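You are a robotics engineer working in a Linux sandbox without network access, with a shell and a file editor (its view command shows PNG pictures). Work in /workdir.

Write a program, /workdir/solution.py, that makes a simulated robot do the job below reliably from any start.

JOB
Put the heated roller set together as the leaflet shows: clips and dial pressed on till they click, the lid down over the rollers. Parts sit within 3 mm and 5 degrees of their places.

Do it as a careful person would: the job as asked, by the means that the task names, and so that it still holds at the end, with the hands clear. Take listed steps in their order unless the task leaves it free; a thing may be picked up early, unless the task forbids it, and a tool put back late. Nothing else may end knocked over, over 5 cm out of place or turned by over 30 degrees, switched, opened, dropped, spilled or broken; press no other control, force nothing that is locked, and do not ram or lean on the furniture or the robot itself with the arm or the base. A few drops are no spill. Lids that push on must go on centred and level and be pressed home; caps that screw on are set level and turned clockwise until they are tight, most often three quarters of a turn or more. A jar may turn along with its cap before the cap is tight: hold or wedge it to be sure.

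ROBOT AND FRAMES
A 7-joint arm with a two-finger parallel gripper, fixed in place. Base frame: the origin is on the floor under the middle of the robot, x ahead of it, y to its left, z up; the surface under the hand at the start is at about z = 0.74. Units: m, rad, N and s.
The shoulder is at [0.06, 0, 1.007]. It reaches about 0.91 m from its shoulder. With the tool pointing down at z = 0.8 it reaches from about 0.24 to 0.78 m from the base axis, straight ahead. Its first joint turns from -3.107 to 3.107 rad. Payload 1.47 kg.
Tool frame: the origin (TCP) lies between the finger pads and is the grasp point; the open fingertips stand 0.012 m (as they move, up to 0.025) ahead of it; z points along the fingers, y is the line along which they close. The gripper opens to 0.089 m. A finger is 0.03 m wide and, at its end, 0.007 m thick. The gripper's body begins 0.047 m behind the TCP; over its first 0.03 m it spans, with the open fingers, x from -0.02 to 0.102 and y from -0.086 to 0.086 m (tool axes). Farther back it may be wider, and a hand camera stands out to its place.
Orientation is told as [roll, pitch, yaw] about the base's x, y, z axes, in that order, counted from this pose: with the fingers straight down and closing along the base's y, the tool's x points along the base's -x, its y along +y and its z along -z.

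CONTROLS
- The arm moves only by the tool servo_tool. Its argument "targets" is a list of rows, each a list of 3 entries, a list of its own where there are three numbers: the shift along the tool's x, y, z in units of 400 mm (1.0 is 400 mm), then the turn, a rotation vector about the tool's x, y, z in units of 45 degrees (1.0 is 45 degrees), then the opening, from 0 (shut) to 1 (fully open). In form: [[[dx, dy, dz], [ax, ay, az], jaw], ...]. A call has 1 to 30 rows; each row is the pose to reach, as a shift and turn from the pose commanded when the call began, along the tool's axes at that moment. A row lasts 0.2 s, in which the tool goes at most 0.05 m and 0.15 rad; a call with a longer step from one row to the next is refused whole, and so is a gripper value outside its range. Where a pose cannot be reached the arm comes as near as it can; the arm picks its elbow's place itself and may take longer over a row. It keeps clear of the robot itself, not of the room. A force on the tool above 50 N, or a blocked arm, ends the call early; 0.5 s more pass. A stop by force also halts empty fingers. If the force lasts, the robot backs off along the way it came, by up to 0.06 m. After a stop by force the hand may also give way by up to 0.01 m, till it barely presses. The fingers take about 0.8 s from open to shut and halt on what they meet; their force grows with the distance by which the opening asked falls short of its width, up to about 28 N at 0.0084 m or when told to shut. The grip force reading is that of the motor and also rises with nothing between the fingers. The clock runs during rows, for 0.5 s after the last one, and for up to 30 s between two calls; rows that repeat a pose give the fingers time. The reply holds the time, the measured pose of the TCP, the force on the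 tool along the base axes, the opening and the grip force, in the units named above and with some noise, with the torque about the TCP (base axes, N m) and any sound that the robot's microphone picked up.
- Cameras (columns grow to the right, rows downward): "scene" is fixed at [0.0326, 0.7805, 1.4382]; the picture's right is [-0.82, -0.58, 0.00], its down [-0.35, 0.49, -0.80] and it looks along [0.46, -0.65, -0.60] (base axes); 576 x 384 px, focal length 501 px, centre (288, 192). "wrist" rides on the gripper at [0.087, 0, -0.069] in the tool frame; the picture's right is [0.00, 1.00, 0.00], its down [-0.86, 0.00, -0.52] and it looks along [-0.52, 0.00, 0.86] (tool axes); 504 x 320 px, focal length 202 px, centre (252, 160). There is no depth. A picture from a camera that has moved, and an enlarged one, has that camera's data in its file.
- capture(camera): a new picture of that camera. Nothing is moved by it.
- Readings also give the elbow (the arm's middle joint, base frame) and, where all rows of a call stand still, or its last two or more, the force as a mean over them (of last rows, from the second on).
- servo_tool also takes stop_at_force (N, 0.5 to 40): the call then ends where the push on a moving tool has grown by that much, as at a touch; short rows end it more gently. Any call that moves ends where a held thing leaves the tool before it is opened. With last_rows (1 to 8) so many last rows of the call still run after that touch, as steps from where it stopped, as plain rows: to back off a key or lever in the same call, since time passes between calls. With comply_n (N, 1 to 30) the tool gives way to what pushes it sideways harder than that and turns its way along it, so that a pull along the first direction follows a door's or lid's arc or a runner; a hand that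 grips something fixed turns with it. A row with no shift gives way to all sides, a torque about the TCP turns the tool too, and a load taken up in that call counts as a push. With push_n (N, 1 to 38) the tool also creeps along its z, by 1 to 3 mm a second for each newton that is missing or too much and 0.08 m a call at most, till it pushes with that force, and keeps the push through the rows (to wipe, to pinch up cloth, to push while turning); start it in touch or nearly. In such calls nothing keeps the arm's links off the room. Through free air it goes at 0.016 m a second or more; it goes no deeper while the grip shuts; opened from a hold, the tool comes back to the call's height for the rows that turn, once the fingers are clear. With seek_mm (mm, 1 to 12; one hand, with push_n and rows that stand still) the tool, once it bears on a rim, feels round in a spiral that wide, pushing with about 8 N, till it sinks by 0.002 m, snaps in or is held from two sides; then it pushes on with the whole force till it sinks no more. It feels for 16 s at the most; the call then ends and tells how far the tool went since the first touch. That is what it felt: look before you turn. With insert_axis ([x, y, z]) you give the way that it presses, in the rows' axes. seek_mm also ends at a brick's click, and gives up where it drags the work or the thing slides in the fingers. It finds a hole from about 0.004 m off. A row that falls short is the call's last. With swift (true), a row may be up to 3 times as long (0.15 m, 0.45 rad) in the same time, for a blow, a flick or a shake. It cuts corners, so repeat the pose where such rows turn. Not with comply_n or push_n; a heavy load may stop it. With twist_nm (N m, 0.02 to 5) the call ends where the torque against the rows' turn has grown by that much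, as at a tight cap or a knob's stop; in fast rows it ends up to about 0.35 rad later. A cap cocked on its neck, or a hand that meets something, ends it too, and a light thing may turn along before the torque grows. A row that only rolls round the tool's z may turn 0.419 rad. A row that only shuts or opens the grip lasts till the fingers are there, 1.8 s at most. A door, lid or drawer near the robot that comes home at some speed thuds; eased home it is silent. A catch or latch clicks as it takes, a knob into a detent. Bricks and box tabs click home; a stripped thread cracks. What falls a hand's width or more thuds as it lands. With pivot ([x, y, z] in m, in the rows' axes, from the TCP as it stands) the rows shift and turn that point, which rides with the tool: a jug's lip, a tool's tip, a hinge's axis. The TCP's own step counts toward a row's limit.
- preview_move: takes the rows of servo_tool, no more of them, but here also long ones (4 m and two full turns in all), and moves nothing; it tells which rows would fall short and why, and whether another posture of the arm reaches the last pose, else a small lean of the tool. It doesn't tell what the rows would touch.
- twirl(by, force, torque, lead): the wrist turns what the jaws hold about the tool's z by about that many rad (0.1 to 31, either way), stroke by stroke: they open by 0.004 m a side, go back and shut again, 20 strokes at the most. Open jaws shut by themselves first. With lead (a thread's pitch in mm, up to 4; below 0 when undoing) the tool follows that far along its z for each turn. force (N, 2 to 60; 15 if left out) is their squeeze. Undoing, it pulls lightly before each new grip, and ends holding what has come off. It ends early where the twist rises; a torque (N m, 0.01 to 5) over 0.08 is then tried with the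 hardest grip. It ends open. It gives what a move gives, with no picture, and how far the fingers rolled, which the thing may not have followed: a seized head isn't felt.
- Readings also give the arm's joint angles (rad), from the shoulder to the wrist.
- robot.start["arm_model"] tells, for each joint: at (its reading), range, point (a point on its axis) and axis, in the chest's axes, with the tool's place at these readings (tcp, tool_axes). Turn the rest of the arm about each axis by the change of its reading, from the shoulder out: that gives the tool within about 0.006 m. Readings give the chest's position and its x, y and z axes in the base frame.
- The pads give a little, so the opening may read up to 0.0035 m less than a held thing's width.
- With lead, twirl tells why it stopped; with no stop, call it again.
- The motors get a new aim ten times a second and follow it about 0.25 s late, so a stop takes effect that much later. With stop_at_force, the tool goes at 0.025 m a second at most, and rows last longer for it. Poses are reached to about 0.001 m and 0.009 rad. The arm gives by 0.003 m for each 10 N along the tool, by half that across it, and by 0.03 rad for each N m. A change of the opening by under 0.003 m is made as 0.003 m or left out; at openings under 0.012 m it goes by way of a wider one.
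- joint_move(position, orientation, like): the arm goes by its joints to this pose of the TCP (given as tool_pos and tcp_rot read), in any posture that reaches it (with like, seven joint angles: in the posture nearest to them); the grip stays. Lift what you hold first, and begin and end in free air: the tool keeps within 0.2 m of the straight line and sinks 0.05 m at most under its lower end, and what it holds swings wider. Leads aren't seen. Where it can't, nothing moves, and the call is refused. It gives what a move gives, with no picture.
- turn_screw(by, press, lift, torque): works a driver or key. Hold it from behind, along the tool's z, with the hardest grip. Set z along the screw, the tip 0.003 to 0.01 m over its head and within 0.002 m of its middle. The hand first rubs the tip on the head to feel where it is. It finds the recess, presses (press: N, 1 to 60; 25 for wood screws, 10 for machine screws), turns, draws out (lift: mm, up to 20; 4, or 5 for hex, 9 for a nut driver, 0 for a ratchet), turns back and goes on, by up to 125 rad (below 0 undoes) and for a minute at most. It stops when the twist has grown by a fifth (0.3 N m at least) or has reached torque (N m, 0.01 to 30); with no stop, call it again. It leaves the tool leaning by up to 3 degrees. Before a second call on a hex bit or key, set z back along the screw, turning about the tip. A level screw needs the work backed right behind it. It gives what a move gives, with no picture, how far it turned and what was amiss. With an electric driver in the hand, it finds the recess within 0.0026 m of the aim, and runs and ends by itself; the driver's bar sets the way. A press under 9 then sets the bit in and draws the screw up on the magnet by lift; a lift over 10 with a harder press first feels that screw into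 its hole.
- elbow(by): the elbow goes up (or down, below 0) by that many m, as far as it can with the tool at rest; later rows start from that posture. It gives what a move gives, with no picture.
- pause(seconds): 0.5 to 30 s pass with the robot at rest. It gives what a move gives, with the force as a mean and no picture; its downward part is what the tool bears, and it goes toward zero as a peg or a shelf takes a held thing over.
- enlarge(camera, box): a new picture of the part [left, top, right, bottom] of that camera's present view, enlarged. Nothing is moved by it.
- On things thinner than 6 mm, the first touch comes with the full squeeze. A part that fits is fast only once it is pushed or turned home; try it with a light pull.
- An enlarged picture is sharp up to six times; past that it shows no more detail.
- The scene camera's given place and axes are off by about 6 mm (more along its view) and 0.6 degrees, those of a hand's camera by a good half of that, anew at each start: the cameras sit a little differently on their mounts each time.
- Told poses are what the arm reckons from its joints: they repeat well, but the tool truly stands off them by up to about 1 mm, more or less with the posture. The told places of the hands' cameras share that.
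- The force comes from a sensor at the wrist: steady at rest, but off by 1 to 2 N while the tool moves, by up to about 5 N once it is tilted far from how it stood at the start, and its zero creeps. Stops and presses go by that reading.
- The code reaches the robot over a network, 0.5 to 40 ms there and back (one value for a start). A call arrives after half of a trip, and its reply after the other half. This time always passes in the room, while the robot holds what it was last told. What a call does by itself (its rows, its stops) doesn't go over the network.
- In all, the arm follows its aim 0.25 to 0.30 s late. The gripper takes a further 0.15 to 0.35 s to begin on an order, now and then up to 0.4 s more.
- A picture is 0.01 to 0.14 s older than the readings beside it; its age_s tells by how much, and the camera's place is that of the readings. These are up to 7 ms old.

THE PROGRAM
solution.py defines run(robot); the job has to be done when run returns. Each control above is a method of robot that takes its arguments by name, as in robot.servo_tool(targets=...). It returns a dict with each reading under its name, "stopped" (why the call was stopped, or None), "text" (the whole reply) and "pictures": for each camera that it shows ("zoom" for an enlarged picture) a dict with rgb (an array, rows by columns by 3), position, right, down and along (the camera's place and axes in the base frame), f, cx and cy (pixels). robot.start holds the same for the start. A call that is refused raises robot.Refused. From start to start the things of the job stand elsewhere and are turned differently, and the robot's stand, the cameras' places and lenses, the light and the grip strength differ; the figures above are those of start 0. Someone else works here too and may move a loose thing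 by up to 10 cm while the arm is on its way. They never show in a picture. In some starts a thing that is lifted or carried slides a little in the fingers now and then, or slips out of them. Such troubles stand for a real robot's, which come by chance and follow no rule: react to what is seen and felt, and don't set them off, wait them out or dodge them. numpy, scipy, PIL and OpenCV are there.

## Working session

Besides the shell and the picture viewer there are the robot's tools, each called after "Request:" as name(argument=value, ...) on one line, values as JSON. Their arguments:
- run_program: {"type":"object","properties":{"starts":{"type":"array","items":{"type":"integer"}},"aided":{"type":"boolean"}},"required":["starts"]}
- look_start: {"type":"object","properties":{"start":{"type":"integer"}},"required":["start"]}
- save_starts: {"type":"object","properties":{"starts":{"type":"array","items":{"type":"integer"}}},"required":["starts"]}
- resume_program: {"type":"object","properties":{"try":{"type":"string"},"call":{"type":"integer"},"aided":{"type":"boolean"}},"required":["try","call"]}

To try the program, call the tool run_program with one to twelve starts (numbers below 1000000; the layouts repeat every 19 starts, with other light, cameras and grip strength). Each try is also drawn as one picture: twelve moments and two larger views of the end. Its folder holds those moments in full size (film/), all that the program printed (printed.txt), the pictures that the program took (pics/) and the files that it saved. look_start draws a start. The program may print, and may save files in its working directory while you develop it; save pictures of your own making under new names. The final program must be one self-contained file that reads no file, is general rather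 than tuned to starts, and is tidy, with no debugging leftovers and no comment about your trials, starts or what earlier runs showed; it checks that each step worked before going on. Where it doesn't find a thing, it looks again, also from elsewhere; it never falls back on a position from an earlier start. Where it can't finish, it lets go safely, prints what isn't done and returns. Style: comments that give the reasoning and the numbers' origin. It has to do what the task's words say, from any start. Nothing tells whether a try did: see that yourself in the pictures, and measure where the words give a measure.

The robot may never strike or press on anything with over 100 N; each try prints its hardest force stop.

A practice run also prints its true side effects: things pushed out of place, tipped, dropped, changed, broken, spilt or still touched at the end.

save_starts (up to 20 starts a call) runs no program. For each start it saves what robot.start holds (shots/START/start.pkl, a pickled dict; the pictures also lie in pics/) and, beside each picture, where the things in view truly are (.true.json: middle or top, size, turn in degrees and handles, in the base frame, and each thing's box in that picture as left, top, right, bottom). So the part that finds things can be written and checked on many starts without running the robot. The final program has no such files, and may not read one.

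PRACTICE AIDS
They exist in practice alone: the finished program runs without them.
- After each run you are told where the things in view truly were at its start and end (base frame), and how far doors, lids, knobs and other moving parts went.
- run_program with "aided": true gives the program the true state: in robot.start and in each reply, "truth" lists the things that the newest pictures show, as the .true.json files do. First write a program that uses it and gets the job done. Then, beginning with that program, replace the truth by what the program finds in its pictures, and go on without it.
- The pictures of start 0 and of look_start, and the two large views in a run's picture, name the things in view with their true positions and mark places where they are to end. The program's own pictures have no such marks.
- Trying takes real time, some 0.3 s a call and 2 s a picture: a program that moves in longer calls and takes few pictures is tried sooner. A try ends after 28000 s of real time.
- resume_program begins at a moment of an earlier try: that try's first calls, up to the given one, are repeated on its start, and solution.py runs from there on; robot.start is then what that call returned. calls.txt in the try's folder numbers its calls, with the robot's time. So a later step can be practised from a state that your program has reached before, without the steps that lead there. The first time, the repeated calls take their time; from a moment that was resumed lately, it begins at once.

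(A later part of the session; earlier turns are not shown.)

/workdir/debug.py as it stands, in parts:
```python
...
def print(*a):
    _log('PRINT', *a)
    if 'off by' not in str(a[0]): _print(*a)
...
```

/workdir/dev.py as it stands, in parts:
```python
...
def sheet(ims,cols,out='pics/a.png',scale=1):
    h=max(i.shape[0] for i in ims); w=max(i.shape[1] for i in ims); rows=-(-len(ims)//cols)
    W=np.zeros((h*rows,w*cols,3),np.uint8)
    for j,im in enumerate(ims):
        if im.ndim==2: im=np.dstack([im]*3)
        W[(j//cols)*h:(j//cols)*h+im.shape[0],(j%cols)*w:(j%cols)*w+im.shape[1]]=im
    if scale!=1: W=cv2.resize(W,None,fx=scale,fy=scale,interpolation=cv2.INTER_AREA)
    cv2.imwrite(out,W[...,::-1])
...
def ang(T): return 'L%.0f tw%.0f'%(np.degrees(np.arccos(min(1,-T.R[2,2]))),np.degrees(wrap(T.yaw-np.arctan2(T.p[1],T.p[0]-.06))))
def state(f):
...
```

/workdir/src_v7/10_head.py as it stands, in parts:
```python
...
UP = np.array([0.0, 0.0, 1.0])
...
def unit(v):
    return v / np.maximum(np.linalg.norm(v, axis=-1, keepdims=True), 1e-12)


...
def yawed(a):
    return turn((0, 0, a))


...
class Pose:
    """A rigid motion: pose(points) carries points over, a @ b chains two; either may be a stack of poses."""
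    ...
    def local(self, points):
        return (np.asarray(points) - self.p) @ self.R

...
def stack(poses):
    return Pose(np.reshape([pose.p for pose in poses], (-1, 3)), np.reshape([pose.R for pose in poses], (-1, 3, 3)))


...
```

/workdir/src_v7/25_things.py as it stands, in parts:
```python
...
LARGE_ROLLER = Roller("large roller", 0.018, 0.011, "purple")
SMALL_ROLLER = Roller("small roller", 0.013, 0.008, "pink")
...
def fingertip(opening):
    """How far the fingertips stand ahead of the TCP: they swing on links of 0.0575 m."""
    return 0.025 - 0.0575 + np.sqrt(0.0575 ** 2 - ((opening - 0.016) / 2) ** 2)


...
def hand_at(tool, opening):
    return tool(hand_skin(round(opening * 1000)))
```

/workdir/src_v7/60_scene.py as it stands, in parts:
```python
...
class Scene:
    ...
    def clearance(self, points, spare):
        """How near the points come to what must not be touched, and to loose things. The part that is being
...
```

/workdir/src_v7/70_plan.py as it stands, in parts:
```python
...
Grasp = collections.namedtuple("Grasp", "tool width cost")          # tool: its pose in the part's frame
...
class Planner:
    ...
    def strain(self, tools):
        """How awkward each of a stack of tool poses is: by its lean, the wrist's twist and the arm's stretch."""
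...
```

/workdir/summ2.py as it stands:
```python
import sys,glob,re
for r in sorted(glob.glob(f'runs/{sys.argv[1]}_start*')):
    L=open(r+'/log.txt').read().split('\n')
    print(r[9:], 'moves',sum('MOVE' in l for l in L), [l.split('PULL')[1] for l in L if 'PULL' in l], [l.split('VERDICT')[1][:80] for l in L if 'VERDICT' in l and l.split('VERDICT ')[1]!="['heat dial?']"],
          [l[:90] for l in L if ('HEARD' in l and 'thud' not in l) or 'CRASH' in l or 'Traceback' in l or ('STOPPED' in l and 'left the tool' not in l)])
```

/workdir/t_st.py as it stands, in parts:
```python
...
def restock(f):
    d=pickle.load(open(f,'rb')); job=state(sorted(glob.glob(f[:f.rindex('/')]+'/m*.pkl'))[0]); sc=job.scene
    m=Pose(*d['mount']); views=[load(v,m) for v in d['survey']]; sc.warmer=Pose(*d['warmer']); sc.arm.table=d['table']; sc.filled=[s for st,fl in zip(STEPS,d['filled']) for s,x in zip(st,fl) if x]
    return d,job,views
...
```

Request:
run_program(starts=[90,91,92,94,95,96,97,98,99,100,101,102], aided=true)

```text
start 90: the program ran to its end; ended at 1597 s after 1014 calls; force stops 0; side effects: none; picture: runs/033_start90/film.png
truly, at the start (base frame, m): roller warmer middle [0.671, -0.044, 0.786], turned -90.0 degrees; large roller middle [0.565, 0.34, 0.778], turned -90.0 degrees; large roller middle [0.556, 0.17, 0.778], turned 173.0 degrees; large roller middle [0.635, 0.245, 0.778], turned -90.0 degrees; small roller middle [0.428, 0.284, 0.77], turned -45.0 degrees; small roller middle [0.531, 0.072, 0.77], turned 132.0 degrees; small roller middle [0.634, 0.338, 0.778], turned 149.0 degrees; small roller middle [0.633, 0.173, 0.778], turned -90.0 degrees; warmer lid middle [0.75, 0.245, 0.799], turned -90.0 degrees; large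 roller clip middle [0.515, -0.299, 0.757], turned -56.0 degrees; large roller clip middle [0.603, -0.334, 0.765], turned 48.0 degrees; large roller clip middle [0.716, -0.293, 0.765], turned 112.0 degrees; small roller clip middle [0.51, -0.408, 0.753], turned -29.0 degrees; small roller clip middle [0.66, -0.293, 0.761], turned 112.0 degrees; small roller clip middle [0.688, -0.464, 0.761], turned 98.0 degrees; small roller clip middle [0.673, -0.368, 0.761], turned 77.0 degrees
truly, at the end (base frame, m): roller warmer middle [0.67, -0.046, 0.786], turned -90.0 degrees; large roller middle [0.725, -0.125, 0.816], turned -117.0 degrees; large roller middle [0.726, -0.047, 0.816], turned 161.0 degrees; large roller middle [0.726, 0.031, 0.816], turned -99.0 degrees; small roller middle [0.658, 0.04, 0.816], turned -87.0 degrees; small roller middle [0.657, -0.133, 0.816], turned 98.0 degrees; small roller middle [0.658, -0.075, 0.816], turned 127.0 degrees; small roller middle [0.659, -0.017, 0.816], turned -102.0 degrees; warmer lid middle [0.692, -0.046, 0.829], turned -91.0 degrees; large roller clip middle [0.73, 0.031, 0.812], turned -91.0 degrees; large roller clip middle [0.729, -0.047, 0.812], turned -90.0 degrees; large roller clip middle [0.728, -0.125, 0.812], turned -90.0 degrees; small roller clip middle [0.66, -0.076, 0.812], turned -91.0 degrees; small roller clip middle [0.661, 0.04, 0.812], turned -89.0 degrees; small roller clip middle [0.66, -0.133, 0.812], turned -90.0 degrees; small roller clip middle [0.661, -0.017, 0.812], turned -89.0 degrees
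Done.

start 91: the program ran to its end; ended at 1402 s after 922 calls; force stops 0; side effects: none; picture: runs/033_start91/film.png
truly, at the start (base frame, m): roller warmer middle [0.62, 0.004, 0.786], turned 15.0 degrees; large roller middle [0.515, 0.431, 0.778], turned -89.0 degrees; large roller middle [0.408, 0.223, 0.77], turned -123.0 degrees; large roller middle [0.586, 0.337, 0.778], turned -89.0 degrees; small roller middle [0.31, 0.198, 0.77], turned 52.0 degrees; small roller middle [0.417, 0.14, 0.77], turned -41.0 degrees; small roller middle [0.578, 0.428, 0.778], turned 68.0 degrees; small roller middle [0.586, 0.265, 0.778], turned -89.0 degrees; warmer lid middle [0.701, 0.339, 0.799], turned -89.0 degrees; large roller clip middle [0.541, -0.398, 0.77], turned -160.0 degrees; large roller clip middle [0.466, -0.398, 0.757], turned 9.0 degrees; large roller clip middle [0.668, -0.362, 0.765], turned 47.0 degrees; small roller clip middle [0.447, -0.294, 0.753], turned -151.0 degrees; small roller clip middle [0.624, -0.296, 0.761], turned 154.0 degrees; small roller clip middle [0.598, -0.401, 0.761], turned 83.0 degrees; small roller clip middle [0.611, -0.196, 0.761], turned -90.0 degrees
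truly, at the end (base frame, m): roller warmer middle [0.62, 0.004, 0.786], turned 15.0 degrees; large roller middle [0.681, 0.078, 0.816], turned -134.0 degrees; large roller middle [0.606, 0.058, 0.816], turned -160.0 degrees; large roller middle [0.53, 0.038, 0.816], turned -121.0 degrees; small roller middle [0.538, -0.03, 0.816], turned -6.0 degrees; small roller middle [0.65, 0.0, 0.816], turned -59.0 degrees; small roller middle [0.595, -0.015, 0.816], turned 51.0 degrees; small roller middle [0.707, 0.015, 0.816], turned -117.0 degrees; warmer lid middle [0.614, 0.026, 0.829], turned -165.0 degrees; large roller clip middle [0.68, 0.081, 0.812], turned 15.0 degrees; large roller clip middle [0.605, 0.062, 0.812], turned 14.0 degrees; large roller clip middle [0.529, 0.042, 0.812], turned 14.0 degrees; small roller clip middle [0.538, -0.027, 0.812], turned 15.0 degrees; small roller clip middle [0.706, 0.017, 0.812], turned 15.0 degrees; small roller clip middle [0.594, -0.012, 0.812], turned 14.0 degrees; small roller clip middle [0.65, 0.003, 0.812], turned 15.0 degrees
Looking again: the fingers did not close on the small clip alone.
Looking again: the small clip slipped out of the fingers.
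Looking again: the small clip slipped out of the fingers.
Done.

start 92: the program ran to its end; ended at 467 s after 343 calls; force stops 0; side effects: none; picture: runs/033_start92/film.png
truly, at the start (base frame, m): roller warmer middle [0.664, -0.044, 0.786], turned -95.0 degrees; large roller middle [0.565, 0.367, 0.778], turned -39.0 degrees; large roller middle [0.411, 0.079, 0.77], turned -34.0 degrees; large roller middle [0.636, 0.253, 0.778], turned -93.0 degrees; small roller middle [0.478, 0.297, 0.77], turned -174.0 degrees; small roller middle [0.44, 0.162, 0.77], turned 148.0 degrees; small roller middle [0.642, 0.313, 0.778], turned 15.0 degrees; small roller middle [0.815, 0.027, 0.77], turned 117.0 degrees; warmer lid middle [0.751, 0.248, 0.799], turned -93.0 degrees; large roller clip middle [0.509, -0.307, 0.757], turned 100.0 degrees; large roller clip middle [0.592, -0.35, 0.765], turned -62.0 degrees; large roller clip middle [0.717, -0.437, 0.765], turned -12.0 degrees; small roller clip middle [0.388, -0.308, 0.753], turned 143.0 degrees; small roller clip middle [0.708, -0.247, 0.761], turned 46.0 degrees; small roller clip middle [0.681, -0.368, 0.761], turned -53.0 degrees; small roller clip middle [0.646, -0.302, 0.761], turned -76.0 degrees
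truly, at the end (base frame, m): roller warmer middle [0.663, -0.044, 0.786], turned -94.0 degrees; large roller middle [0.714, -0.127, 0.816], turned -79.0 degrees; large roller middle [0.726, 0.029, 0.816], turned -55.0 degrees; large roller middle [0.72, -0.049, 0.816], turned -114.0 degrees; small roller middle [0.649, -0.072, 0.816], turned 139.0 degrees; small roller middle [0.654, -0.015, 0.816], turned 127.0 degrees; small roller middle [0.659, 0.043, 0.816], turned -3.0 degrees; small roller middle [0.783, -0.083, 0.754], turned -166.0 degrees; warmer lid middle [0.751, 0.248, 0.799], turned -93.0 degrees; large roller clip middle [0.509, -0.307, 0.757], turned 100.0 degrees; large roller clip middle [0.592, -0.35, 0.765], turned -62.0 degrees; large roller clip middle [0.717, -0.437, 0.765], turned -12.0 degrees; small roller clip middle [0.388, -0.308, 0.753], turned 143.0 degrees; small roller clip middle [0.708, -0.247, 0.761], turned 46.0 degrees; small roller clip middle [0.681, -0.368, 0.761], turned -53.0 degrees; small roller clip middle [0.646, -0.302, 0.761], turned -76.0 degrees
Looking again: the small roller slipped out of the fingers.
Looking again: no small roller can be brought to its place.
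Looking again: no small roller can be brought to its place.
Not done; not in place: 1 x small roller, 3 x large clip, 4 x small clip, 1 x lid

start 94: the program ran to its end; ended at 1444 s after 934 calls; force stops 0; side effects: none; picture: runs/033_start94/film.png
truly, at the start (base frame, m): roller warmer middle [0.7, 0.047, 0.786], turned -74.0 degrees; large roller middle [0.565, 0.44, 0.778], turned -90.0 degrees; large roller middle [0.565, 0.31, 0.778], turned -90.0 degrees; large roller middle [0.635, 0.345, 0.778], turned -90.0 degrees; small roller middle [0.372, 0.272, 0.77], turned -128.0 degrees; small roller middle [0.465, 0.289, 0.77], turned 115.0 degrees; small roller middle [0.636, 0.405, 0.778], turned 89.0 degrees; small roller middle [0.641, 0.241, 0.778], turned 118.0 degrees; warmer lid middle [0.75, 0.345, 0.799], turned -90.0 degrees; large roller clip middle [0.598, -0.319, 0.765], turned -163.0 degrees; large roller clip middle [0.454, -0.344, 0.757], turned 88.0 degrees; large roller clip middle [0.671, -0.239, 0.765], turned 70.0 degrees; small roller clip middle [0.482, -0.241, 0.753], turned -156.0 degrees; small roller clip middle [0.625, -0.157, 0.761], turned 120.0 degrees; small roller clip middle [0.74, -0.326, 0.761], turned -23.0 degrees; small roller clip middle [0.722, -0.15, 0.761], turned -41.0 degrees
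truly, at the end (base frame, m): roller warmer middle [0.7, 0.047, 0.786], turned -74.0 degrees; large roller middle [0.776, -0.012, 0.816], turned -122.0 degrees; large roller middle [0.754, 0.063, 0.816], turned -117.0 degrees; large roller middle [0.732, 0.138, 0.816], turned -88.0 degrees; small roller middle [0.681, 0.072, 0.816], turned -178.0 degrees; small roller middle [0.697, 0.016, 0.816], turned 83.0 degrees; small roller middle [0.713, -0.04, 0.816], turned 55.0 degrees; small roller middle [0.664, 0.128, 0.816], turned 116.0 degrees; warmer lid middle [0.721, 0.053, 0.829], turned -74.0 degrees; large roller clip middle [0.736, 0.139, 0.812], turned -73.0 degrees; large roller clip middle [0.779, -0.011, 0.812], turned -73.0 degrees; large roller clip middle [0.757, 0.064, 0.812], turned -74.0 degrees; small roller clip middle [0.667, 0.129, 0.812], turned -74.0 degrees; small roller clip middle [0.699, 0.017, 0.812], turned -75.0 degrees; small roller clip middle [0.715, -0.039, 0.812], turned -73.0 degrees; small roller clip middle [0.683, 0.072, 0.812], turned -73.0 degrees
Looking again: the small clip slipped out of the fingers.
Done.

start 95: the program ran to its end; ended at 1597 s after 993 calls; force stops 0; side effects: none; picture: runs/033_start95/film.png
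truly, at the start (base frame, m): roller warmer middle [0.609, 0.107, 0.786], turned -92.0 degrees; large roller middle [0.495, 0.504, 0.778], turned 72.0 degrees; large roller middle [0.372, 0.289, 0.77], turned -129.0 degrees; large roller middle [0.585, 0.361, 0.778], turned 69.0 degrees; small roller middle [0.432, 0.394, 0.77], turned 29.0 degrees; small roller middle [0.472, 0.22, 0.77], turned 22.0 degrees; small roller middle [0.582, 0.482, 0.778], turned -44.0 degrees; small roller middle [0.765, 0.21, 0.77], turned 72.0 degrees; warmer lid middle [0.7, 0.395, 0.799], turned -90.0 degrees; large roller clip middle [0.348, -0.181, 0.757], turned -33.0 degrees; large roller clip middle [0.408, -0.305, 0.757], turned 49.0 degrees; large roller clip middle [0.674, -0.195, 0.765], turned 29.0 degrees; small roller clip middle [0.458, -0.178, 0.753], turned -138.0 degrees; small roller clip middle [0.598, -0.108, 0.761], turned -72.0 degrees; small roller clip middle [0.659, -0.137, 0.761], turned -168.0 degrees; small roller clip middle [0.667, -0.095, 0.761], turned 105.0 degrees
truly, at the end (base frame, m): roller warmer middle [0.608, 0.106, 0.786], turned -92.0 degrees; large roller middle [0.662, 0.026, 0.816], turned 23.0 degrees; large roller middle [0.667, 0.182, 0.816], turned -159.0 degrees; large roller middle [0.664, 0.104, 0.816], turned 47.0 degrees; small roller middle [0.593, 0.02, 0.816], turned -23.0 degrees; small roller middle [0.598, 0.136, 0.816], turned 5.0 degrees; small roller middle [0.596, 0.077, 0.816], turned -75.0 degrees; small roller middle [0.6, 0.193, 0.816], turned 74.0 degrees; warmer lid middle [0.63, 0.105, 0.829], turned -92.0 degrees; large roller clip middle [0.67, 0.182, 0.812], turned -92.0 degrees; large roller clip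 middle [0.668, 0.104, 0.812], turned -92.0 degrees; large roller clip middle [0.665, 0.026, 0.812], turned -93.0 degrees; small roller clip middle [0.599, 0.077, 0.812], turned -90.0 degrees; small roller clip middle [0.596, 0.02, 0.812], turned -92.0 degrees; small roller clip middle [0.601, 0.136, 0.812], turned -92.0 degrees; small roller clip middle [0.603, 0.193, 0.812], turned -92.0 degrees
Done.

start 96: the program ran to its end; ended at 1253 s after 820 calls; force stops 0; side effects: none; picture: runs/033_start96/film.png
truly, at the start (base frame, m): roller warmer middle [0.605, -0.055, 0.786], turned -90.0 degrees; large roller middle [0.528, 0.327, 0.778], turned 175.0 degrees; large roller middle [0.415, 0.075, 0.77], turned -124.0 degrees; large roller middle [0.585, 0.245, 0.778], turned -90.0 degrees; small roller middle [0.411, 0.262, 0.77], turned 171.0 degrees; small roller middle [0.562, 0.173, 0.778], turned -82.0 degrees; small roller middle [0.582, 0.32, 0.778], turned -90.0 degrees; small roller middle [0.757, 0.043, 0.77], turned -140.0 degrees; warmer lid middle [0.7, 0.245, 0.799], turned -90.0 degrees; large roller clip middle [0.54, -0.399, 0.765], turned 176.0 degrees; large roller clip middle [0.55, -0.45, 0.765], turned -10.0 degrees; large roller clip middle [0.613, -0.348, 0.77], turned -60.0 degrees; small roller clip middle [0.468, -0.299, 0.753], turned -21.0 degrees; small roller clip middle [0.678, -0.249, 0.761], turned 101.0 degrees; small roller clip middle [0.681, -0.433, 0.761], turned -165.0 degrees; small roller clip middle [0.631, -0.26, 0.761], turned -149.0 degrees
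truly, at the end (base frame, m): roller warmer middle [0.604, -0.055, 0.786], turned -90.0 degrees; large roller middle [0.66, -0.056, 0.816], turned 145.0 degrees; large roller middle [0.66, 0.022, 0.816], turned -138.0 degrees; large roller middle [0.659, -0.134, 0.816], turned -138.0 degrees; small roller middle [0.592, -0.026, 0.816], turned 137.0 degrees; small roller middle [0.592, -0.142, 0.816], turned -125.0 degrees; small roller middle [0.593, 0.031, 0.816], turned -103.0 degrees; small roller middle [0.592, -0.084, 0.816], turned -170.0 degrees; warmer lid middle [0.626, -0.056, 0.829], turned -91.0 degrees; large roller clip middle [0.663, -0.056, 0.812], turned -90.0 degrees; large roller clip middle [0.663, -0.134, 0.812], turned -90.0 degrees; large roller clip middle [0.664, 0.022, 0.812], turned -90.0 degrees; small roller clip middle [0.595, -0.142, 0.812], turned -90.0 degrees; small roller clip middle [0.596, 0.031, 0.812], turned -90.0 degrees; small roller clip middle [0.595, -0.026, 0.812], turned -91.0 degrees; small roller clip middle [0.595, -0.084, 0.812], turned -89.0 degrees
Done.

start 97: the program ran to its end; ended at 1285 s after 877 calls; force stops 0; side effects: none; picture: runs/033_start97/film.png
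truly, at the start (base frame, m): roller warmer middle [0.637, 0.037, 0.786], turned -88.0 degrees; large roller middle [0.515, 0.44, 0.778], turned -90.0 degrees; large roller middle [0.525, 0.26, 0.778], turned -160.0 degrees; large roller middle [0.532, 0.359, 0.778], turned -111.0 degrees; small roller middle [0.453, 0.387, 0.77], turned 80.0 degrees; small roller middle [0.473, 0.182, 0.77], turned 90.0 degrees; small roller middle [0.582, 0.42, 0.778], turned -90.0 degrees; small roller middle [0.583, 0.273, 0.778], turned -90.0 degrees; warmer lid middle [0.7, 0.345, 0.799], turned -90.0 degrees; large roller clip middle [0.576, -0.362, 0.765], turned -162.0 degrees; large roller clip middle [0.446, -0.262, 0.757], turned -43.0 degrees; large roller clip middle [0.689, -0.349, 0.765], turned 160.0 degrees; small roller clip middle [0.546, -0.26, 0.761], turned 27.0 degrees; small roller clip middle [0.695, -0.186, 0.761], turned -138.0 degrees; small roller clip middle [0.617, -0.267, 0.761], turned -24.0 degrees; small roller clip middle [0.617, -0.197, 0.77], turned -12.0 degrees
truly, at the end (base frame, m): roller warmer middle [0.637, 0.037, 0.786], turned -88.0 degrees; large roller middle [0.693, 0.039, 0.816], turned -131.0 degrees; large roller middle [0.696, -0.039, 0.816], turned 173.0 degrees; large roller middle [0.691, 0.117, 0.816], turned -128.0 degrees; small roller middle [0.625, 0.066, 0.816], turned 37.0 degrees; small roller middle [0.627, 0.008, 0.816], turned 68.0 degrees; small roller middle [0.628, -0.05, 0.816], turned -113.0 degrees; small roller middle [0.623, 0.124, 0.816], turned -106.0 degrees; warmer lid middle [0.66, 0.037, 0.829], turned -89.0 degrees; large roller clip middle [0.697, 0.039, 0.812], turned -88.0 degrees; large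 roller clip middle [0.695, 0.117, 0.812], turned -89.0 degrees; large roller clip middle [0.699, -0.039, 0.812], turned -89.0 degrees; small roller clip middle [0.629, 0.008, 0.812], turned -88.0 degrees; small roller clip middle [0.625, 0.124, 0.812], turned -88.0 degrees; small roller clip middle [0.627, 0.066, 0.812], turned -88.0 degrees; small roller clip middle [0.631, -0.05, 0.812], turned -89.0 degrees
Looking again: the lid slipped out of the fingers.
Done.

start 98: the program ran to its end; ended at 1638 s after 1019 calls; force stops 0; side effects: none; picture: runs/033_start98/film.png
truly, at the start (base frame, m): roller warmer middle [0.71, 0.041, 0.786], turned 83.0 degrees; large roller middle [0.565, 0.44, 0.778], turned -90.0 degrees; large roller middle [0.433, 0.182, 0.77], turned 72.0 degrees; large roller middle [0.635, 0.345, 0.778], turned -90.0 degrees; small roller middle [0.416, 0.356, 0.77], turned 39.0 degrees; small roller middle [0.548, 0.278, 0.778], turned -49.0 degrees; small roller middle [0.632, 0.42, 0.778], turned -90.0 degrees; small roller middle [0.633, 0.273, 0.778], turned -90.0 degrees; warmer lid middle [0.75, 0.345, 0.799], turned -90.0 degrees; large roller clip middle [0.515, -0.356, 0.757], turned -31.0 degrees; large roller clip middle [0.601, -0.266, 0.765], turned -139.0 degrees; large roller clip middle [0.729, -0.191, 0.765], turned 64.0 degrees; small roller clip middle [0.521, -0.266, 0.753], turned 2.0 degrees; small roller clip middle [0.662, -0.347, 0.761], turned 147.0 degrees; small roller clip middle [0.716, -0.362, 0.761], turned 40.0 degrees; small roller clip middle [0.672, -0.142, 0.761], turned 74.0 degrees
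truly, at the end (base frame, m): roller warmer middle [0.711, 0.041, 0.786], turned 83.0 degrees; large roller middle [0.645, -0.029, 0.816], turned -127.0 degrees; large roller middle [0.654, 0.048, 0.816], turned 52.0 degrees; large roller middle [0.664, 0.126, 0.816], turned -87.0 degrees; small roller middle [0.725, 0.069, 0.816], turned 6.0 degrees; small roller middle [0.71, -0.046, 0.816], turned -85.0 degrees; small roller middle [0.733, 0.126, 0.816], turned -119.0 degrees; small roller middle [0.718, 0.011, 0.816], turned -110.0 degrees; warmer lid middle [0.688, 0.044, 0.829], turned -97.0 degrees; large roller clip middle [0.642, -0.028, 0.812], turned 83.0 degrees; large roller clip middle [0.651, 0.049, 0.812], turned 82.0 degrees; large roller clip middle [0.661, 0.126, 0.812], turned 82.0 degrees; small roller clip middle [0.723, 0.069, 0.812], turned 83.0 degrees; small roller clip middle [0.708, -0.046, 0.812], turned 82.0 degrees; small roller clip middle [0.73, 0.126, 0.812], turned 82.0 degrees; small roller clip middle [0.715, 0.011, 0.812], turned 82.0 degrees
Done.

start 99: the program ran to its end; ended at 1131 s after 757 calls; force stops 0; side effects: none; picture: runs/033_start99/film.png
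truly, at the start (base frame, m): roller warmer middle [0.703, -0.018, 0.786], turned -89.0 degrees; large roller middle [0.615, 0.39, 0.778], turned -90.0 degrees; large roller middle [0.489, 0.229, 0.77], turned -12.0 degrees; large roller middle [0.685, 0.295, 0.778], turned -90.0 degrees; small roller middle [0.61, 0.325, 0.778], turned -90.0 degrees; small roller middle [0.657, 0.211, 0.778], turned 49.0 degrees; small roller middle [0.682, 0.37, 0.778], turned -90.0 degrees; small roller middle [0.855, 0.097, 0.77], turned -31.0 degrees; warmer lid middle [0.8, 0.295, 0.799], turned -90.0 degrees; large roller clip middle [0.451, -0.298, 0.757], turned 173.0 degrees; large roller clip middle [0.559, -0.338, 0.757], turned -132.0 degrees; large roller clip middle [0.713, -0.298, 0.77], turned -60.0 degrees; small roller clip middle [0.563, -0.253, 0.753], turned 151.0 degrees; small roller clip middle [0.645, -0.203, 0.77], turned -110.0 degrees; small roller clip middle [0.684, -0.39, 0.761], turned -167.0 degrees; small roller clip middle [0.727, -0.243, 0.761], turned 4.0 degrees
truly, at the end (base frame, m): roller warmer middle [0.702, -0.017, 0.786], turned -89.0 degrees; large roller middle [0.76, -0.094, 0.816], turned -124.0 degrees; large roller middle [0.757, 0.061, 0.816], turned -32.0 degrees; large roller middle [0.758, -0.016, 0.816], turned -107.0 degrees; small roller middle [0.69, 0.012, 0.816], turned -118.0 degrees; small roller middle [0.692, -0.104, 0.816], turned 10.0 degrees; small roller middle [0.691, -0.047, 0.816], turned -104.0 degrees; small roller middle [0.689, 0.069, 0.816], turned -11.0 degrees; warmer lid middle [0.725, -0.017, 0.829], turned -89.0 degrees; large roller clip middle [0.76, 0.061, 0.812], turned -90.0 degrees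; large roller clip middle [0.762, -0.016, 0.812], turned -90.0 degrees; large roller clip middle [0.763, -0.094, 0.812], turned -90.0 degrees; small roller clip middle [0.692, 0.069, 0.812], turned -88.0 degrees; small roller clip middle [0.692, 0.012, 0.812], turned -89.0 degrees; small roller clip middle [0.693, -0.047, 0.812], turned -88.0 degrees; small roller clip middle [0.694, -0.104, 0.812], turned -89.0 degrees
Looking again: the small clip slipped out of the fingers.
Done.

start 100: the program ran to its end; ended at 1127 s after 736 calls; force stops 0; side effects: none; picture: runs/033_start100/film.png
truly, at the start (base frame, m): roller warmer middle [0.668, 0.094, 0.786], turned -4.0 degrees; large roller middle [0.565, 0.49, 0.778], turned -92.0 degrees; large roller middle [0.437, 0.323, 0.77], turned 7.0 degrees; large roller middle [0.632, 0.393, 0.778], turned -92.0 degrees; small roller middle [0.367, 0.437, 0.77], turned -165.0 degrees; small roller middle [0.43, 0.245, 0.77], turned 132.0 degrees; small roller middle [0.623, 0.504, 0.778], turned -120.0 degrees; small roller middle [0.574, 0.398, 0.778], turned 145.0 degrees; warmer lid middle [0.747, 0.389, 0.799], turned -92.0 degrees; large roller clip middle [0.454, -0.284, 0.757], turned 163.0 degrees; large roller clip middle [0.471, -0.149, 0.757], turned 3.0 degrees; large roller clip middle [0.729, -0.315, 0.766], turned -85.0 degrees; small roller clip middle [0.574, -0.264, 0.761], turned 75.0 degrees; small roller clip middle [0.672, -0.261, 0.761], turned -165.0 degrees; small roller clip middle [0.652, -0.11, 0.761], turned -26.0 degrees; small roller clip middle [0.727, -0.095, 0.761], turned 103.0 degrees
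truly, at the end (base frame, m): roller warmer middle [0.669, 0.093, 0.786], turned -4.0 degrees; large roller middle [0.751, 0.143, 0.816], turned -126.0 degrees; large roller middle [0.674, 0.149, 0.816], turned -18.0 degrees; large roller middle [0.596, 0.154, 0.816], turned -97.0 degrees; small roller middle [0.697, 0.079, 0.816], turned 156.0 degrees; small roller middle [0.582, 0.087, 0.816], turned 107.0 degrees; small roller middle [0.755, 0.074, 0.816], turned -166.0 degrees; small roller middle [0.64, 0.083, 0.816], turned 102.0 degrees; warmer lid middle [0.672, 0.115, 0.829], turned 175.0 degrees; large roller clip middle [0.596, 0.158, 0.812], turned -4.0 degrees; large roller clip middle [0.674, 0.153, 0.812], turned -4.0 degrees; large roller clip middle [0.751, 0.146, 0.812], turned -5.0 degrees; small roller clip middle [0.582, 0.09, 0.812], turned -4.0 degrees; small roller clip middle [0.697, 0.081, 0.812], turned -5.0 degrees; small roller clip middle [0.755, 0.077, 0.812], turned -4.0 degrees; small roller clip middle [0.64, 0.086, 0.812], turned -4.0 degrees
Looking again: the small clip slipped out of the fingers.
Done.

start 101: the program ran to its end; ended at 1414 s after 952 calls; force stops 0; side effects: none; picture: runs/033_start101/film.png
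truly, at the start (base frame, m): roller warmer middle [0.696, -0.009, 0.786], turned -90.0 degrees; large roller middle [0.545, 0.405, 0.778], turned 5.0 degrees; large roller middle [0.391, 0.14, 0.77], turned -52.0 degrees; large roller middle [0.635, 0.295, 0.778], turned -90.0 degrees; small roller middle [0.56, 0.325, 0.778], turned -90.0 degrees; small roller middle [0.546, 0.189, 0.778], turned 33.0 degrees; small roller middle [0.638, 0.356, 0.778], turned 70.0 degrees; small roller middle [0.633, 0.223, 0.778], turned -90.0 degrees; warmer lid middle [0.75, 0.295, 0.799], turned -90.0 degrees; large roller clip middle [0.604, -0.354, 0.765], turned 40.0 degrees; large roller clip middle [0.445, -0.37, 0.757], turned 79.0 degrees; large roller clip middle [0.696, -0.386, 0.765], turned 71.0 degrees; small roller clip middle [0.494, -0.283, 0.753], turned -7.0 degrees; small roller clip middle [0.595, -0.203, 0.77], turned -110.0 degrees; small roller clip middle [0.718, -0.239, 0.761], turned -131.0 degrees; small roller clip middle [0.659, -0.225, 0.77], turned -10.0 degrees
truly, at the end (base frame, m): roller warmer middle [0.696, -0.009, 0.786], turned -90.0 degrees; large roller middle [0.753, 0.069, 0.816], turned -25.0 degrees; large roller middle [0.752, -0.087, 0.816], turned -76.0 degrees; large roller middle [0.753, -0.01, 0.816], turned -104.0 degrees; small roller middle [0.684, -0.096, 0.816], turned -136.0 degrees; small roller middle [0.684, -0.038, 0.816], turned 13.0 degrees; small roller middle [0.685, 0.078, 0.816], turned 54.0 degrees; small roller middle [0.685, 0.02, 0.816], turned -112.0 degrees; warmer lid middle [0.718, -0.009, 0.829], turned -91.0 degrees; large roller clip middle [0.756, 0.069, 0.812], turned -90.0 degrees; large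 roller clip middle [0.756, -0.01, 0.812], turned -90.0 degrees; large roller clip middle [0.755, -0.087, 0.812], turned -90.0 degrees; small roller clip middle [0.688, 0.078, 0.812], turned -91.0 degrees; small roller clip middle [0.687, 0.02, 0.812], turned -91.0 degrees; small roller clip middle [0.687, -0.038, 0.812], turned -90.0 degrees; small roller clip middle [0.686, -0.096, 0.812], turned -90.0 degrees
Looking again: the large roller slipped out of the fingers.
Done.

start 102: the program ran to its end; ended at 993 s after 716 calls; force stops 0; side effects: none; picture: runs/033_start102/film.png
truly, at the start (base frame, m): roller warmer middle [0.691, -0.006, 0.786], turned -100.0 degrees; large roller middle [0.565, 0.39, 0.778], turned -90.0 degrees; large roller middle [0.551, 0.191, 0.778], turned -45.0 degrees; large roller middle [0.616, 0.308, 0.778], turned 24.0 degrees; small roller middle [0.503, 0.364, 0.77], turned -6.0 degrees; small roller middle [0.502, 0.289, 0.77], turned 15.0 degrees; small roller middle [0.632, 0.37, 0.778], turned -90.0 degrees; small roller middle [0.633, 0.223, 0.778], turned -90.0 degrees; warmer lid middle [0.75, 0.295, 0.799], turned -90.0 degrees; large roller clip middle [0.571, -0.27, 0.765], turned 175.0 degrees; large roller clip middle [0.412, -0.408, 0.757], turned -172.0 degrees; large roller clip middle [0.674, -0.188, 0.765], turned -95.0 degrees; small roller clip middle [0.586, -0.332, 0.77], turned -160.0 degrees; small roller clip middle [0.595, -0.203, 0.77], turned -110.0 degrees; small roller clip middle [0.669, -0.391, 0.761], turned 64.0 degrees; small roller clip middle [0.726, -0.32, 0.761], turned 125.0 degrees
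truly, at the end (base frame, m): roller warmer middle [0.691, -0.006, 0.786], turned -100.0 degrees; large roller middle [0.76, 0.061, 0.816], turned -115.0 degrees; large roller middle [0.733, -0.092, 0.816], turned -81.0 degrees; large roller middle [0.746, -0.016, 0.816], turned 8.0 degrees; small roller middle [0.664, -0.09, 0.816], turned -51.0 degrees; small roller middle [0.694, 0.082, 0.816], turned -21.0 degrees; small roller middle [0.674, -0.033, 0.816], turned -126.0 degrees; small roller middle [0.684, 0.024, 0.816], turned -115.0 degrees; warmer lid middle [0.713, -0.009, 0.829], turned -100.0 degrees; large roller clip middle [0.763, 0.06, 0.812], turned -100.0 degrees; large roller clip middle [0.75, -0.017, 0.812], turned -100.0 degrees; large roller clip middle [0.736, -0.093, 0.812], turned -100.0 degrees; small roller clip middle [0.677, -0.033, 0.812], turned -99.0 degrees; small roller clip middle [0.667, -0.09, 0.812], turned -100.0 degrees; small roller clip middle [0.687, 0.024, 0.812], turned -101.0 degrees; small roller clip middle [0.697, 0.082, 0.812], turned -99.0 degrees
Looking again: the fingers did not close on the small clip alone.
Done.
```

```bash
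cd /workdir; python3 summ2.py 033; tail -12 runs/033_start92/log.txt | cut -c1-180; ls runs/033_start92/[ms]0*.pkl | tail -5; cat > t_v.py <<'E'
from t_st import *
d,job,views=restock(sorted(glob.glob('runs/033_start92/s0*.pkl'))[-1])
im=np.clip(views[1].rgb,0,255).astype(np.uint8)
sheet([im[60:460,200:850], cv2.resize(cv2.imread(sorted(glob.glob('runs/033_start92/film/*'))[5])[...,::-1],(600,400))],2)
print([t for t in d['truth'] if t['name']=='small roller' and t['tilt']>20], job.scene.far)
E
python3 t_v.py
```

```text
start100 moves 27 [' True 0.1/-4 0.1/0'] [] []
start101 moves 36 [' True 0.0/-4 0.0/0'] [] []
start102 moves 26 [' True 0.1/-5 0.1/-1'] [] []
start90 moves 41 [' True 0.1/-5 0.1/-1'] [" ['heat dial?', 'large roller clip [-2. -1.  0.] 0deg tilt0']"] []
start91 moves 30 [' True 0.0/-3 0.0/0'] [] []
start92 moves 8 [' True 0.1/-4 0.0/0'] [" ['heat dial?', 'small roller [ 4. 58. -0.] 0deg tilt0', 'large roller clip [-22"] []
start94 moves 38 [' True 0.0/-4 0.0/-2'] [] []
start95 moves 40 [' True 0.1/-4 0.1/-0'] [] []
start96 moves 31 [' True 0.0/-8 0.0/-2'] [] []
start97 moves 33 [' True 0.0/-5 0.0/-1'] [] []
start98 moves 39 [' True 0.0/-6 0.0/-3'] [] []
start99 moves 30 [' True 0.0/-3 0.0/0'] [] []
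[228]   HEARD thud
[228]   STOPPED stopped in row 4: the held thing left the tool; the commanded pose is now the measured one [-0.5, 0.1, -0.3]
[228] PRINT Looking again: the small roller slipped out of the fingers.
[265] STOCK missing {} loose 9 table 0.7404 mount [-0.0001  0.001  -0.0115] minq 0.69
[265] PRINT Looking again: no small roller can be brought to its place.
[301] STOCK missing {} loose 9 table 0.7404 mount [-0.0001  0.001  -0.0115] minq 0.70
[301] PRINT Looking again: no small roller can be brought to its place.
[338] STOCK missing {} loose 9 table 0.7404 mount [-0.0001  0.001  -0.0115] minq 0.73
[338] PRINT Looking again GIVEUP no small roller can be brought to its place
[343] VERDICT ['heat dial?', 'small roller [ 4. 58. -0.] 0deg tilt0', 'large roller clip [-220. -337.  -55.] -166deg tilt90', 'large roller clip [-131. -302.  -47.] 32deg tilt90', 
[343] PRINT Not done; not in place: 1 x small roller, 3 x large clip, 4 x small clip, 1 x lid
[343] real 945 cpu 218
runs/033_start92/m0338.pkl
runs/033_start92/s0061.pkl
runs/033_start92/s0265.pkl
runs/033_start92/s0301.pkl
runs/033_start92/s0338.pkl
[{'name': 'small roller', 'centre': [0.783, -0.083, 0.754], 'size': [0.032, 0.032, 0.06], 'yaw': -166.0, 'tilt': 93, 'foot_top_z': [0.733, 0.775]}] 0.8299245581528689
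```

View /workdir/pics/a.png

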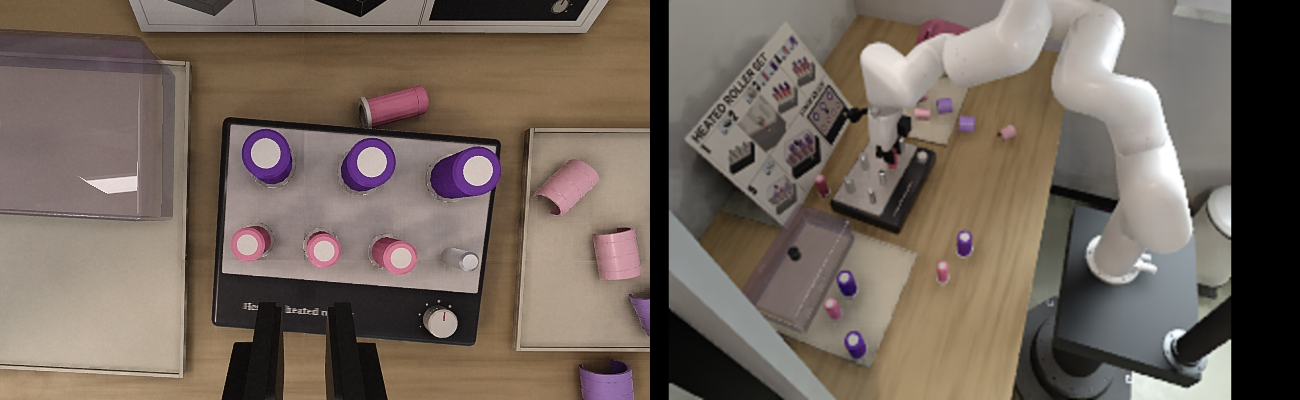

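```bash
cd /workdir; cat > t_r.py <<'E'
from dev import *
job=state('runs/033_start92/m0338.pkl'); sc=job.scene; pl=job.planner
part=[p for p in sc.loose if p.kind is SMALL_ROLLER][0]; print(part.middle, part.pose.R[:,2], sc.warmer.local(part.middle))
def odd(part, count=12000):
    kind, rng = part.kind, np.random.default_rng(0)
    for _ in range(count):
        if rng.random() < 0.5:
            point = np.r_[rng.uniform(-0.004,0.004,2), kind.height / 2]
            closing, width = UP, kind.height
        else:
            point = UP * rng.uniform(kind.wall[0] + 0.004, kind.wall[1] - 0.004)
            closing, width = yawed(rng.uniform(-1, 1) * (kind.half_arc - np.pi / 2))[0], 2 * kind.radius
        y = unit(closing * rng.choice((-1, 1)) + rng.uniform(-0.12, 0.12, 3))
        down = part.pose.R.T @ np.r_[rng.normal(0, 0.5, 2), -1]
        z = unit(down - (down @ y) * y)
        R, x, depth = np.c_[np.cross(y, z), y, z], rng.uniform(-0.012, 0.012), rng.uniform(0.004, 0.012)
        yield Grasp(Pose(point - R @ (x, 0, fingertip(width) - depth), R), width, 60 * (abs(x) + 0.012 - depth))
G=list(odd(part)); st=pl.strain(part.pose@stack([g.tool for g in G]))
filled=list(sc.filled)
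for name,fl in (('all',filled),('no large',[s for s in filled if s.kind is not LARGE_ROLLER])):
  sc.filled=fl; out=[]
  for g,s in zip(G,st):
    if np.isfinite(s):
        T=part.pose@g.tool; c=sc.clearance(hand_at(T,g.width+0.007),part.middle); out.append((min(c),g.width,s,T))
  print(name,len(out))
  for w in (0.06,0.026):
    o=sorted([x for x in out if abs(x[1]-w)<1e-3],key=lambda x:-x[0])[:3]
    print(w,[(round(float(x[0])*1000,1),round(float(x[2]),1),ang(x[3])) for x in o])
E
timeout 500 python3 t_r.py
```

```text
[ 0.7816 -0.0842  0.7553] [ 0.2461 -0.9673 -0.0615] [0.029  0.0994 0.0155]
all 4217
0.06 [(1.2, 0.5, 'L9 tw18'), (1.1, 2.3, 'L4 tw-164'), (0.9, 2.2, 'L6 tw-165')]
0.026 [(-3.1, 0.7, 'L8 tw-69'), (-3.2, 0.9, 'L5 tw106'), (-3.8, 0.5, 'L6 tw-71')]
no large 4217
0.06 [(10.0, 0.3, 'L12 tw13'), (9.6, 0.5, 'L8 tw19'), (9.6, 0.3, 'L12 tw16')]
0.026 [(2.4, 0.9, 'L18 tw113'), (0.2, 0.8, 'L17 tw105'), (-0.5, 0.9, 'L26 tw-75')]
```

```bash
cd /workdir && wc -l src/*.py && grep -n "def odd_grasps" -A48 src/70_plan.py && cat t_r.py
```

```text
    91 src/10_head.py
   259 src/20_arm.py
   330 src/25_things.py
   130 src/30_view.py
   134 src/40_fit.py
   468 src/50_find.py
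   229 src/60_scene.py
   186 src/70_plan.py
   342 src/80_job.py
  2169 total
47:def odd_grasps(part, count=12000):
48-    """Any hold at all, for a part that has fallen where the usual ones have no room. The pads may cover as little
49-    as 4 mm of a wall or of a clip's end faces, and may be 10 degrees askew: a light part turns to suit them."""
50-    kind, rng = part.kind, np.random.default_rng(0)
51-    for _ in range(count):
52-        if isinstance(kind, Clip) and rng.random() < 0.5:
53-            point = yawed(rng.uniform(-1, 1) * (kind.half_arc - 0.3)) @ (0, kind.radius - 0.0013, kind.height / 2)
54-            closing, width = UP, kind.height
55-        else:
56-            point = UP * rng.uniform(kind.wall[0] + 0.004, kind.wall[1] - 0.004)
57-            closing, width = yawed(rng.uniform(-1, 1) * (kind.half_arc - np.pi / 2))[0], 2 * kind.radius
58-        y = unit(closing * rng.choice((-1, 1)) + rng.uniform(-0.12, 0.12, 3))
59-        down = part.pose.R.T @ np.r_[rng.normal(0, 0.5, 2), -1]
60-        z = unit(down - (down @ y) * y)
61-        R, x, depth = np.c_[np.cross(y, z), y, z], rng.uniform(-0.012, 0.012), rng.uniform(0.004, 0.012)
62-        yield Grasp(Pose(point - R @ (x, 0, fingertip(width) - depth), R), width, 60 * (abs(x) + 0.012 - depth))
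63-
64-
65-class Planner:
66-    """Finds the next move: straight to a seat, or by way of the table where no one grasp serves both ends."""
67-
68-    def __init__(self, scene):
69-        self.scene, self.kin = scene, scene.arm.kin
70-        self.failed = []                        # tool poses over places where it went wrong; others are tried first
71-        self.margin, self.brush = ROOM[-1]
72-        self.checked = {}                       # the same poses come up again and again in one search
73-
74-    def tiers(self):
75-        """Runs a search with less and less room round the hand, till the caller has what it needs."""
76-        for self.margin, self.brush in ROOM:
77-            self.checked = {}
78-            yield
79-
80-    def strain(self, tools):
81-        """How awkward each of a stack of tool poses is: by its lean, the wrist's twist and the arm's stretch."""
82-        lean, wrist = np.arccos(np.minimum(-tools.R[:, 2, 2], 1)), self.kin.wrist(tools)
83-        twist = wrap(tools.yaw - np.arctan2(wrist[:, 1], wrist[:, 0]))
84-        stretch = np.maximum(0, np.abs(self.kin.stretch(tools) - 0.43) - 0.15)
85-        cost = 0.5 * ((lean / rad(45)) ** 2 + (twist / rad(120)) ** 4 + (stretch / 0.05) ** 2)
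86-        for bad in self.failed:
87-            cost += 2 * (np.hypot(*(tools.p - bad.p).T[:2]) < 0.03) * ((tools.R * bad.R).sum((1, 2)) > 2.85)
88-        return np.where((lean < rad(66)) & self.kin.reaches(tools), cost, np.inf)
89-
90-    def opening(self, tool, width, spare):
91-        key = tuple(np.r_[tool.p, tool.R.ravel(), width].round(4))
92-        if key not in self.checked:
93-            self.checked[key] = self.widest_opening(tool, width, spare)
94-        return self.checked[key]
95-
from dev import *
job=state('runs/033_start92/m0338.pkl'); sc=job.scene; pl=job.planner
part=[p for p in sc.loose if p.kind is SMALL_ROLLER][0]; print(part.middle, part.pose.R[:,2], sc.warmer.local(part.middle))
def odd(part, count=12000):
    kind, rng = part.kind, np.random.default_rng(0)
    for _ in range(count):
        if rng.random() < 0.5:
            point = np.r_[rng.uniform(-0.004,0.004,2), kind.height / 2]
            closing, width = UP, kind.height
        else:
            point = UP * rng.uniform(kind.wall[0] + 0.004, kind.wall[1] - 0.004)
            closing, width = yawed(rng.uniform(-1, 1) * (kind.half_arc - np.pi / 2))[0], 2 * kind.radius
        y = unit(closing * rng.choice((-1, 1)) + rng.uniform(-0.12, 0.12, 3))
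        down = part.pose.R.T @ np.r_[rng.normal(0, 0.5, 2), -1]
        z = unit(down - (down @ y) * y)
        R, x, depth = np.c_[np.cross(y, z), y, z], rng.uniform(-0.012, 0.012), rng.uniform(0.004, 0.012)
        yield Grasp(Pose(point - R @ (x, 0, fingertip(width) - depth), R), width, 60 * (abs(x) + 0.012 - depth))
G=list(odd(part)); st=pl.strain(part.pose@stack([g.tool for g in G]))
filled=list(sc.filled)
for name,fl in (('all',filled),('no large',[s for s in filled if s.kind is not LARGE_ROLLER])):
  sc.filled=fl; out=[]
  for g,s in zip(G,st):
    if np.isfinite(s):
        T=part.pose@g.tool; c=sc.clearance(hand_at(T,g.width+0.007),part.middle); out.append((min(c),g.width,s,T))
  print(name,len(out))
  for w in (0.06,0.026):
    o=sorted([x for x in out if abs(x[1]-w)<1e-3],key=lambda x:-x[0])[:3]
    print(w,[(round(float(x[0])*1000,1),round(float(x[2]),1),ang(x[3])) for x in o])
```

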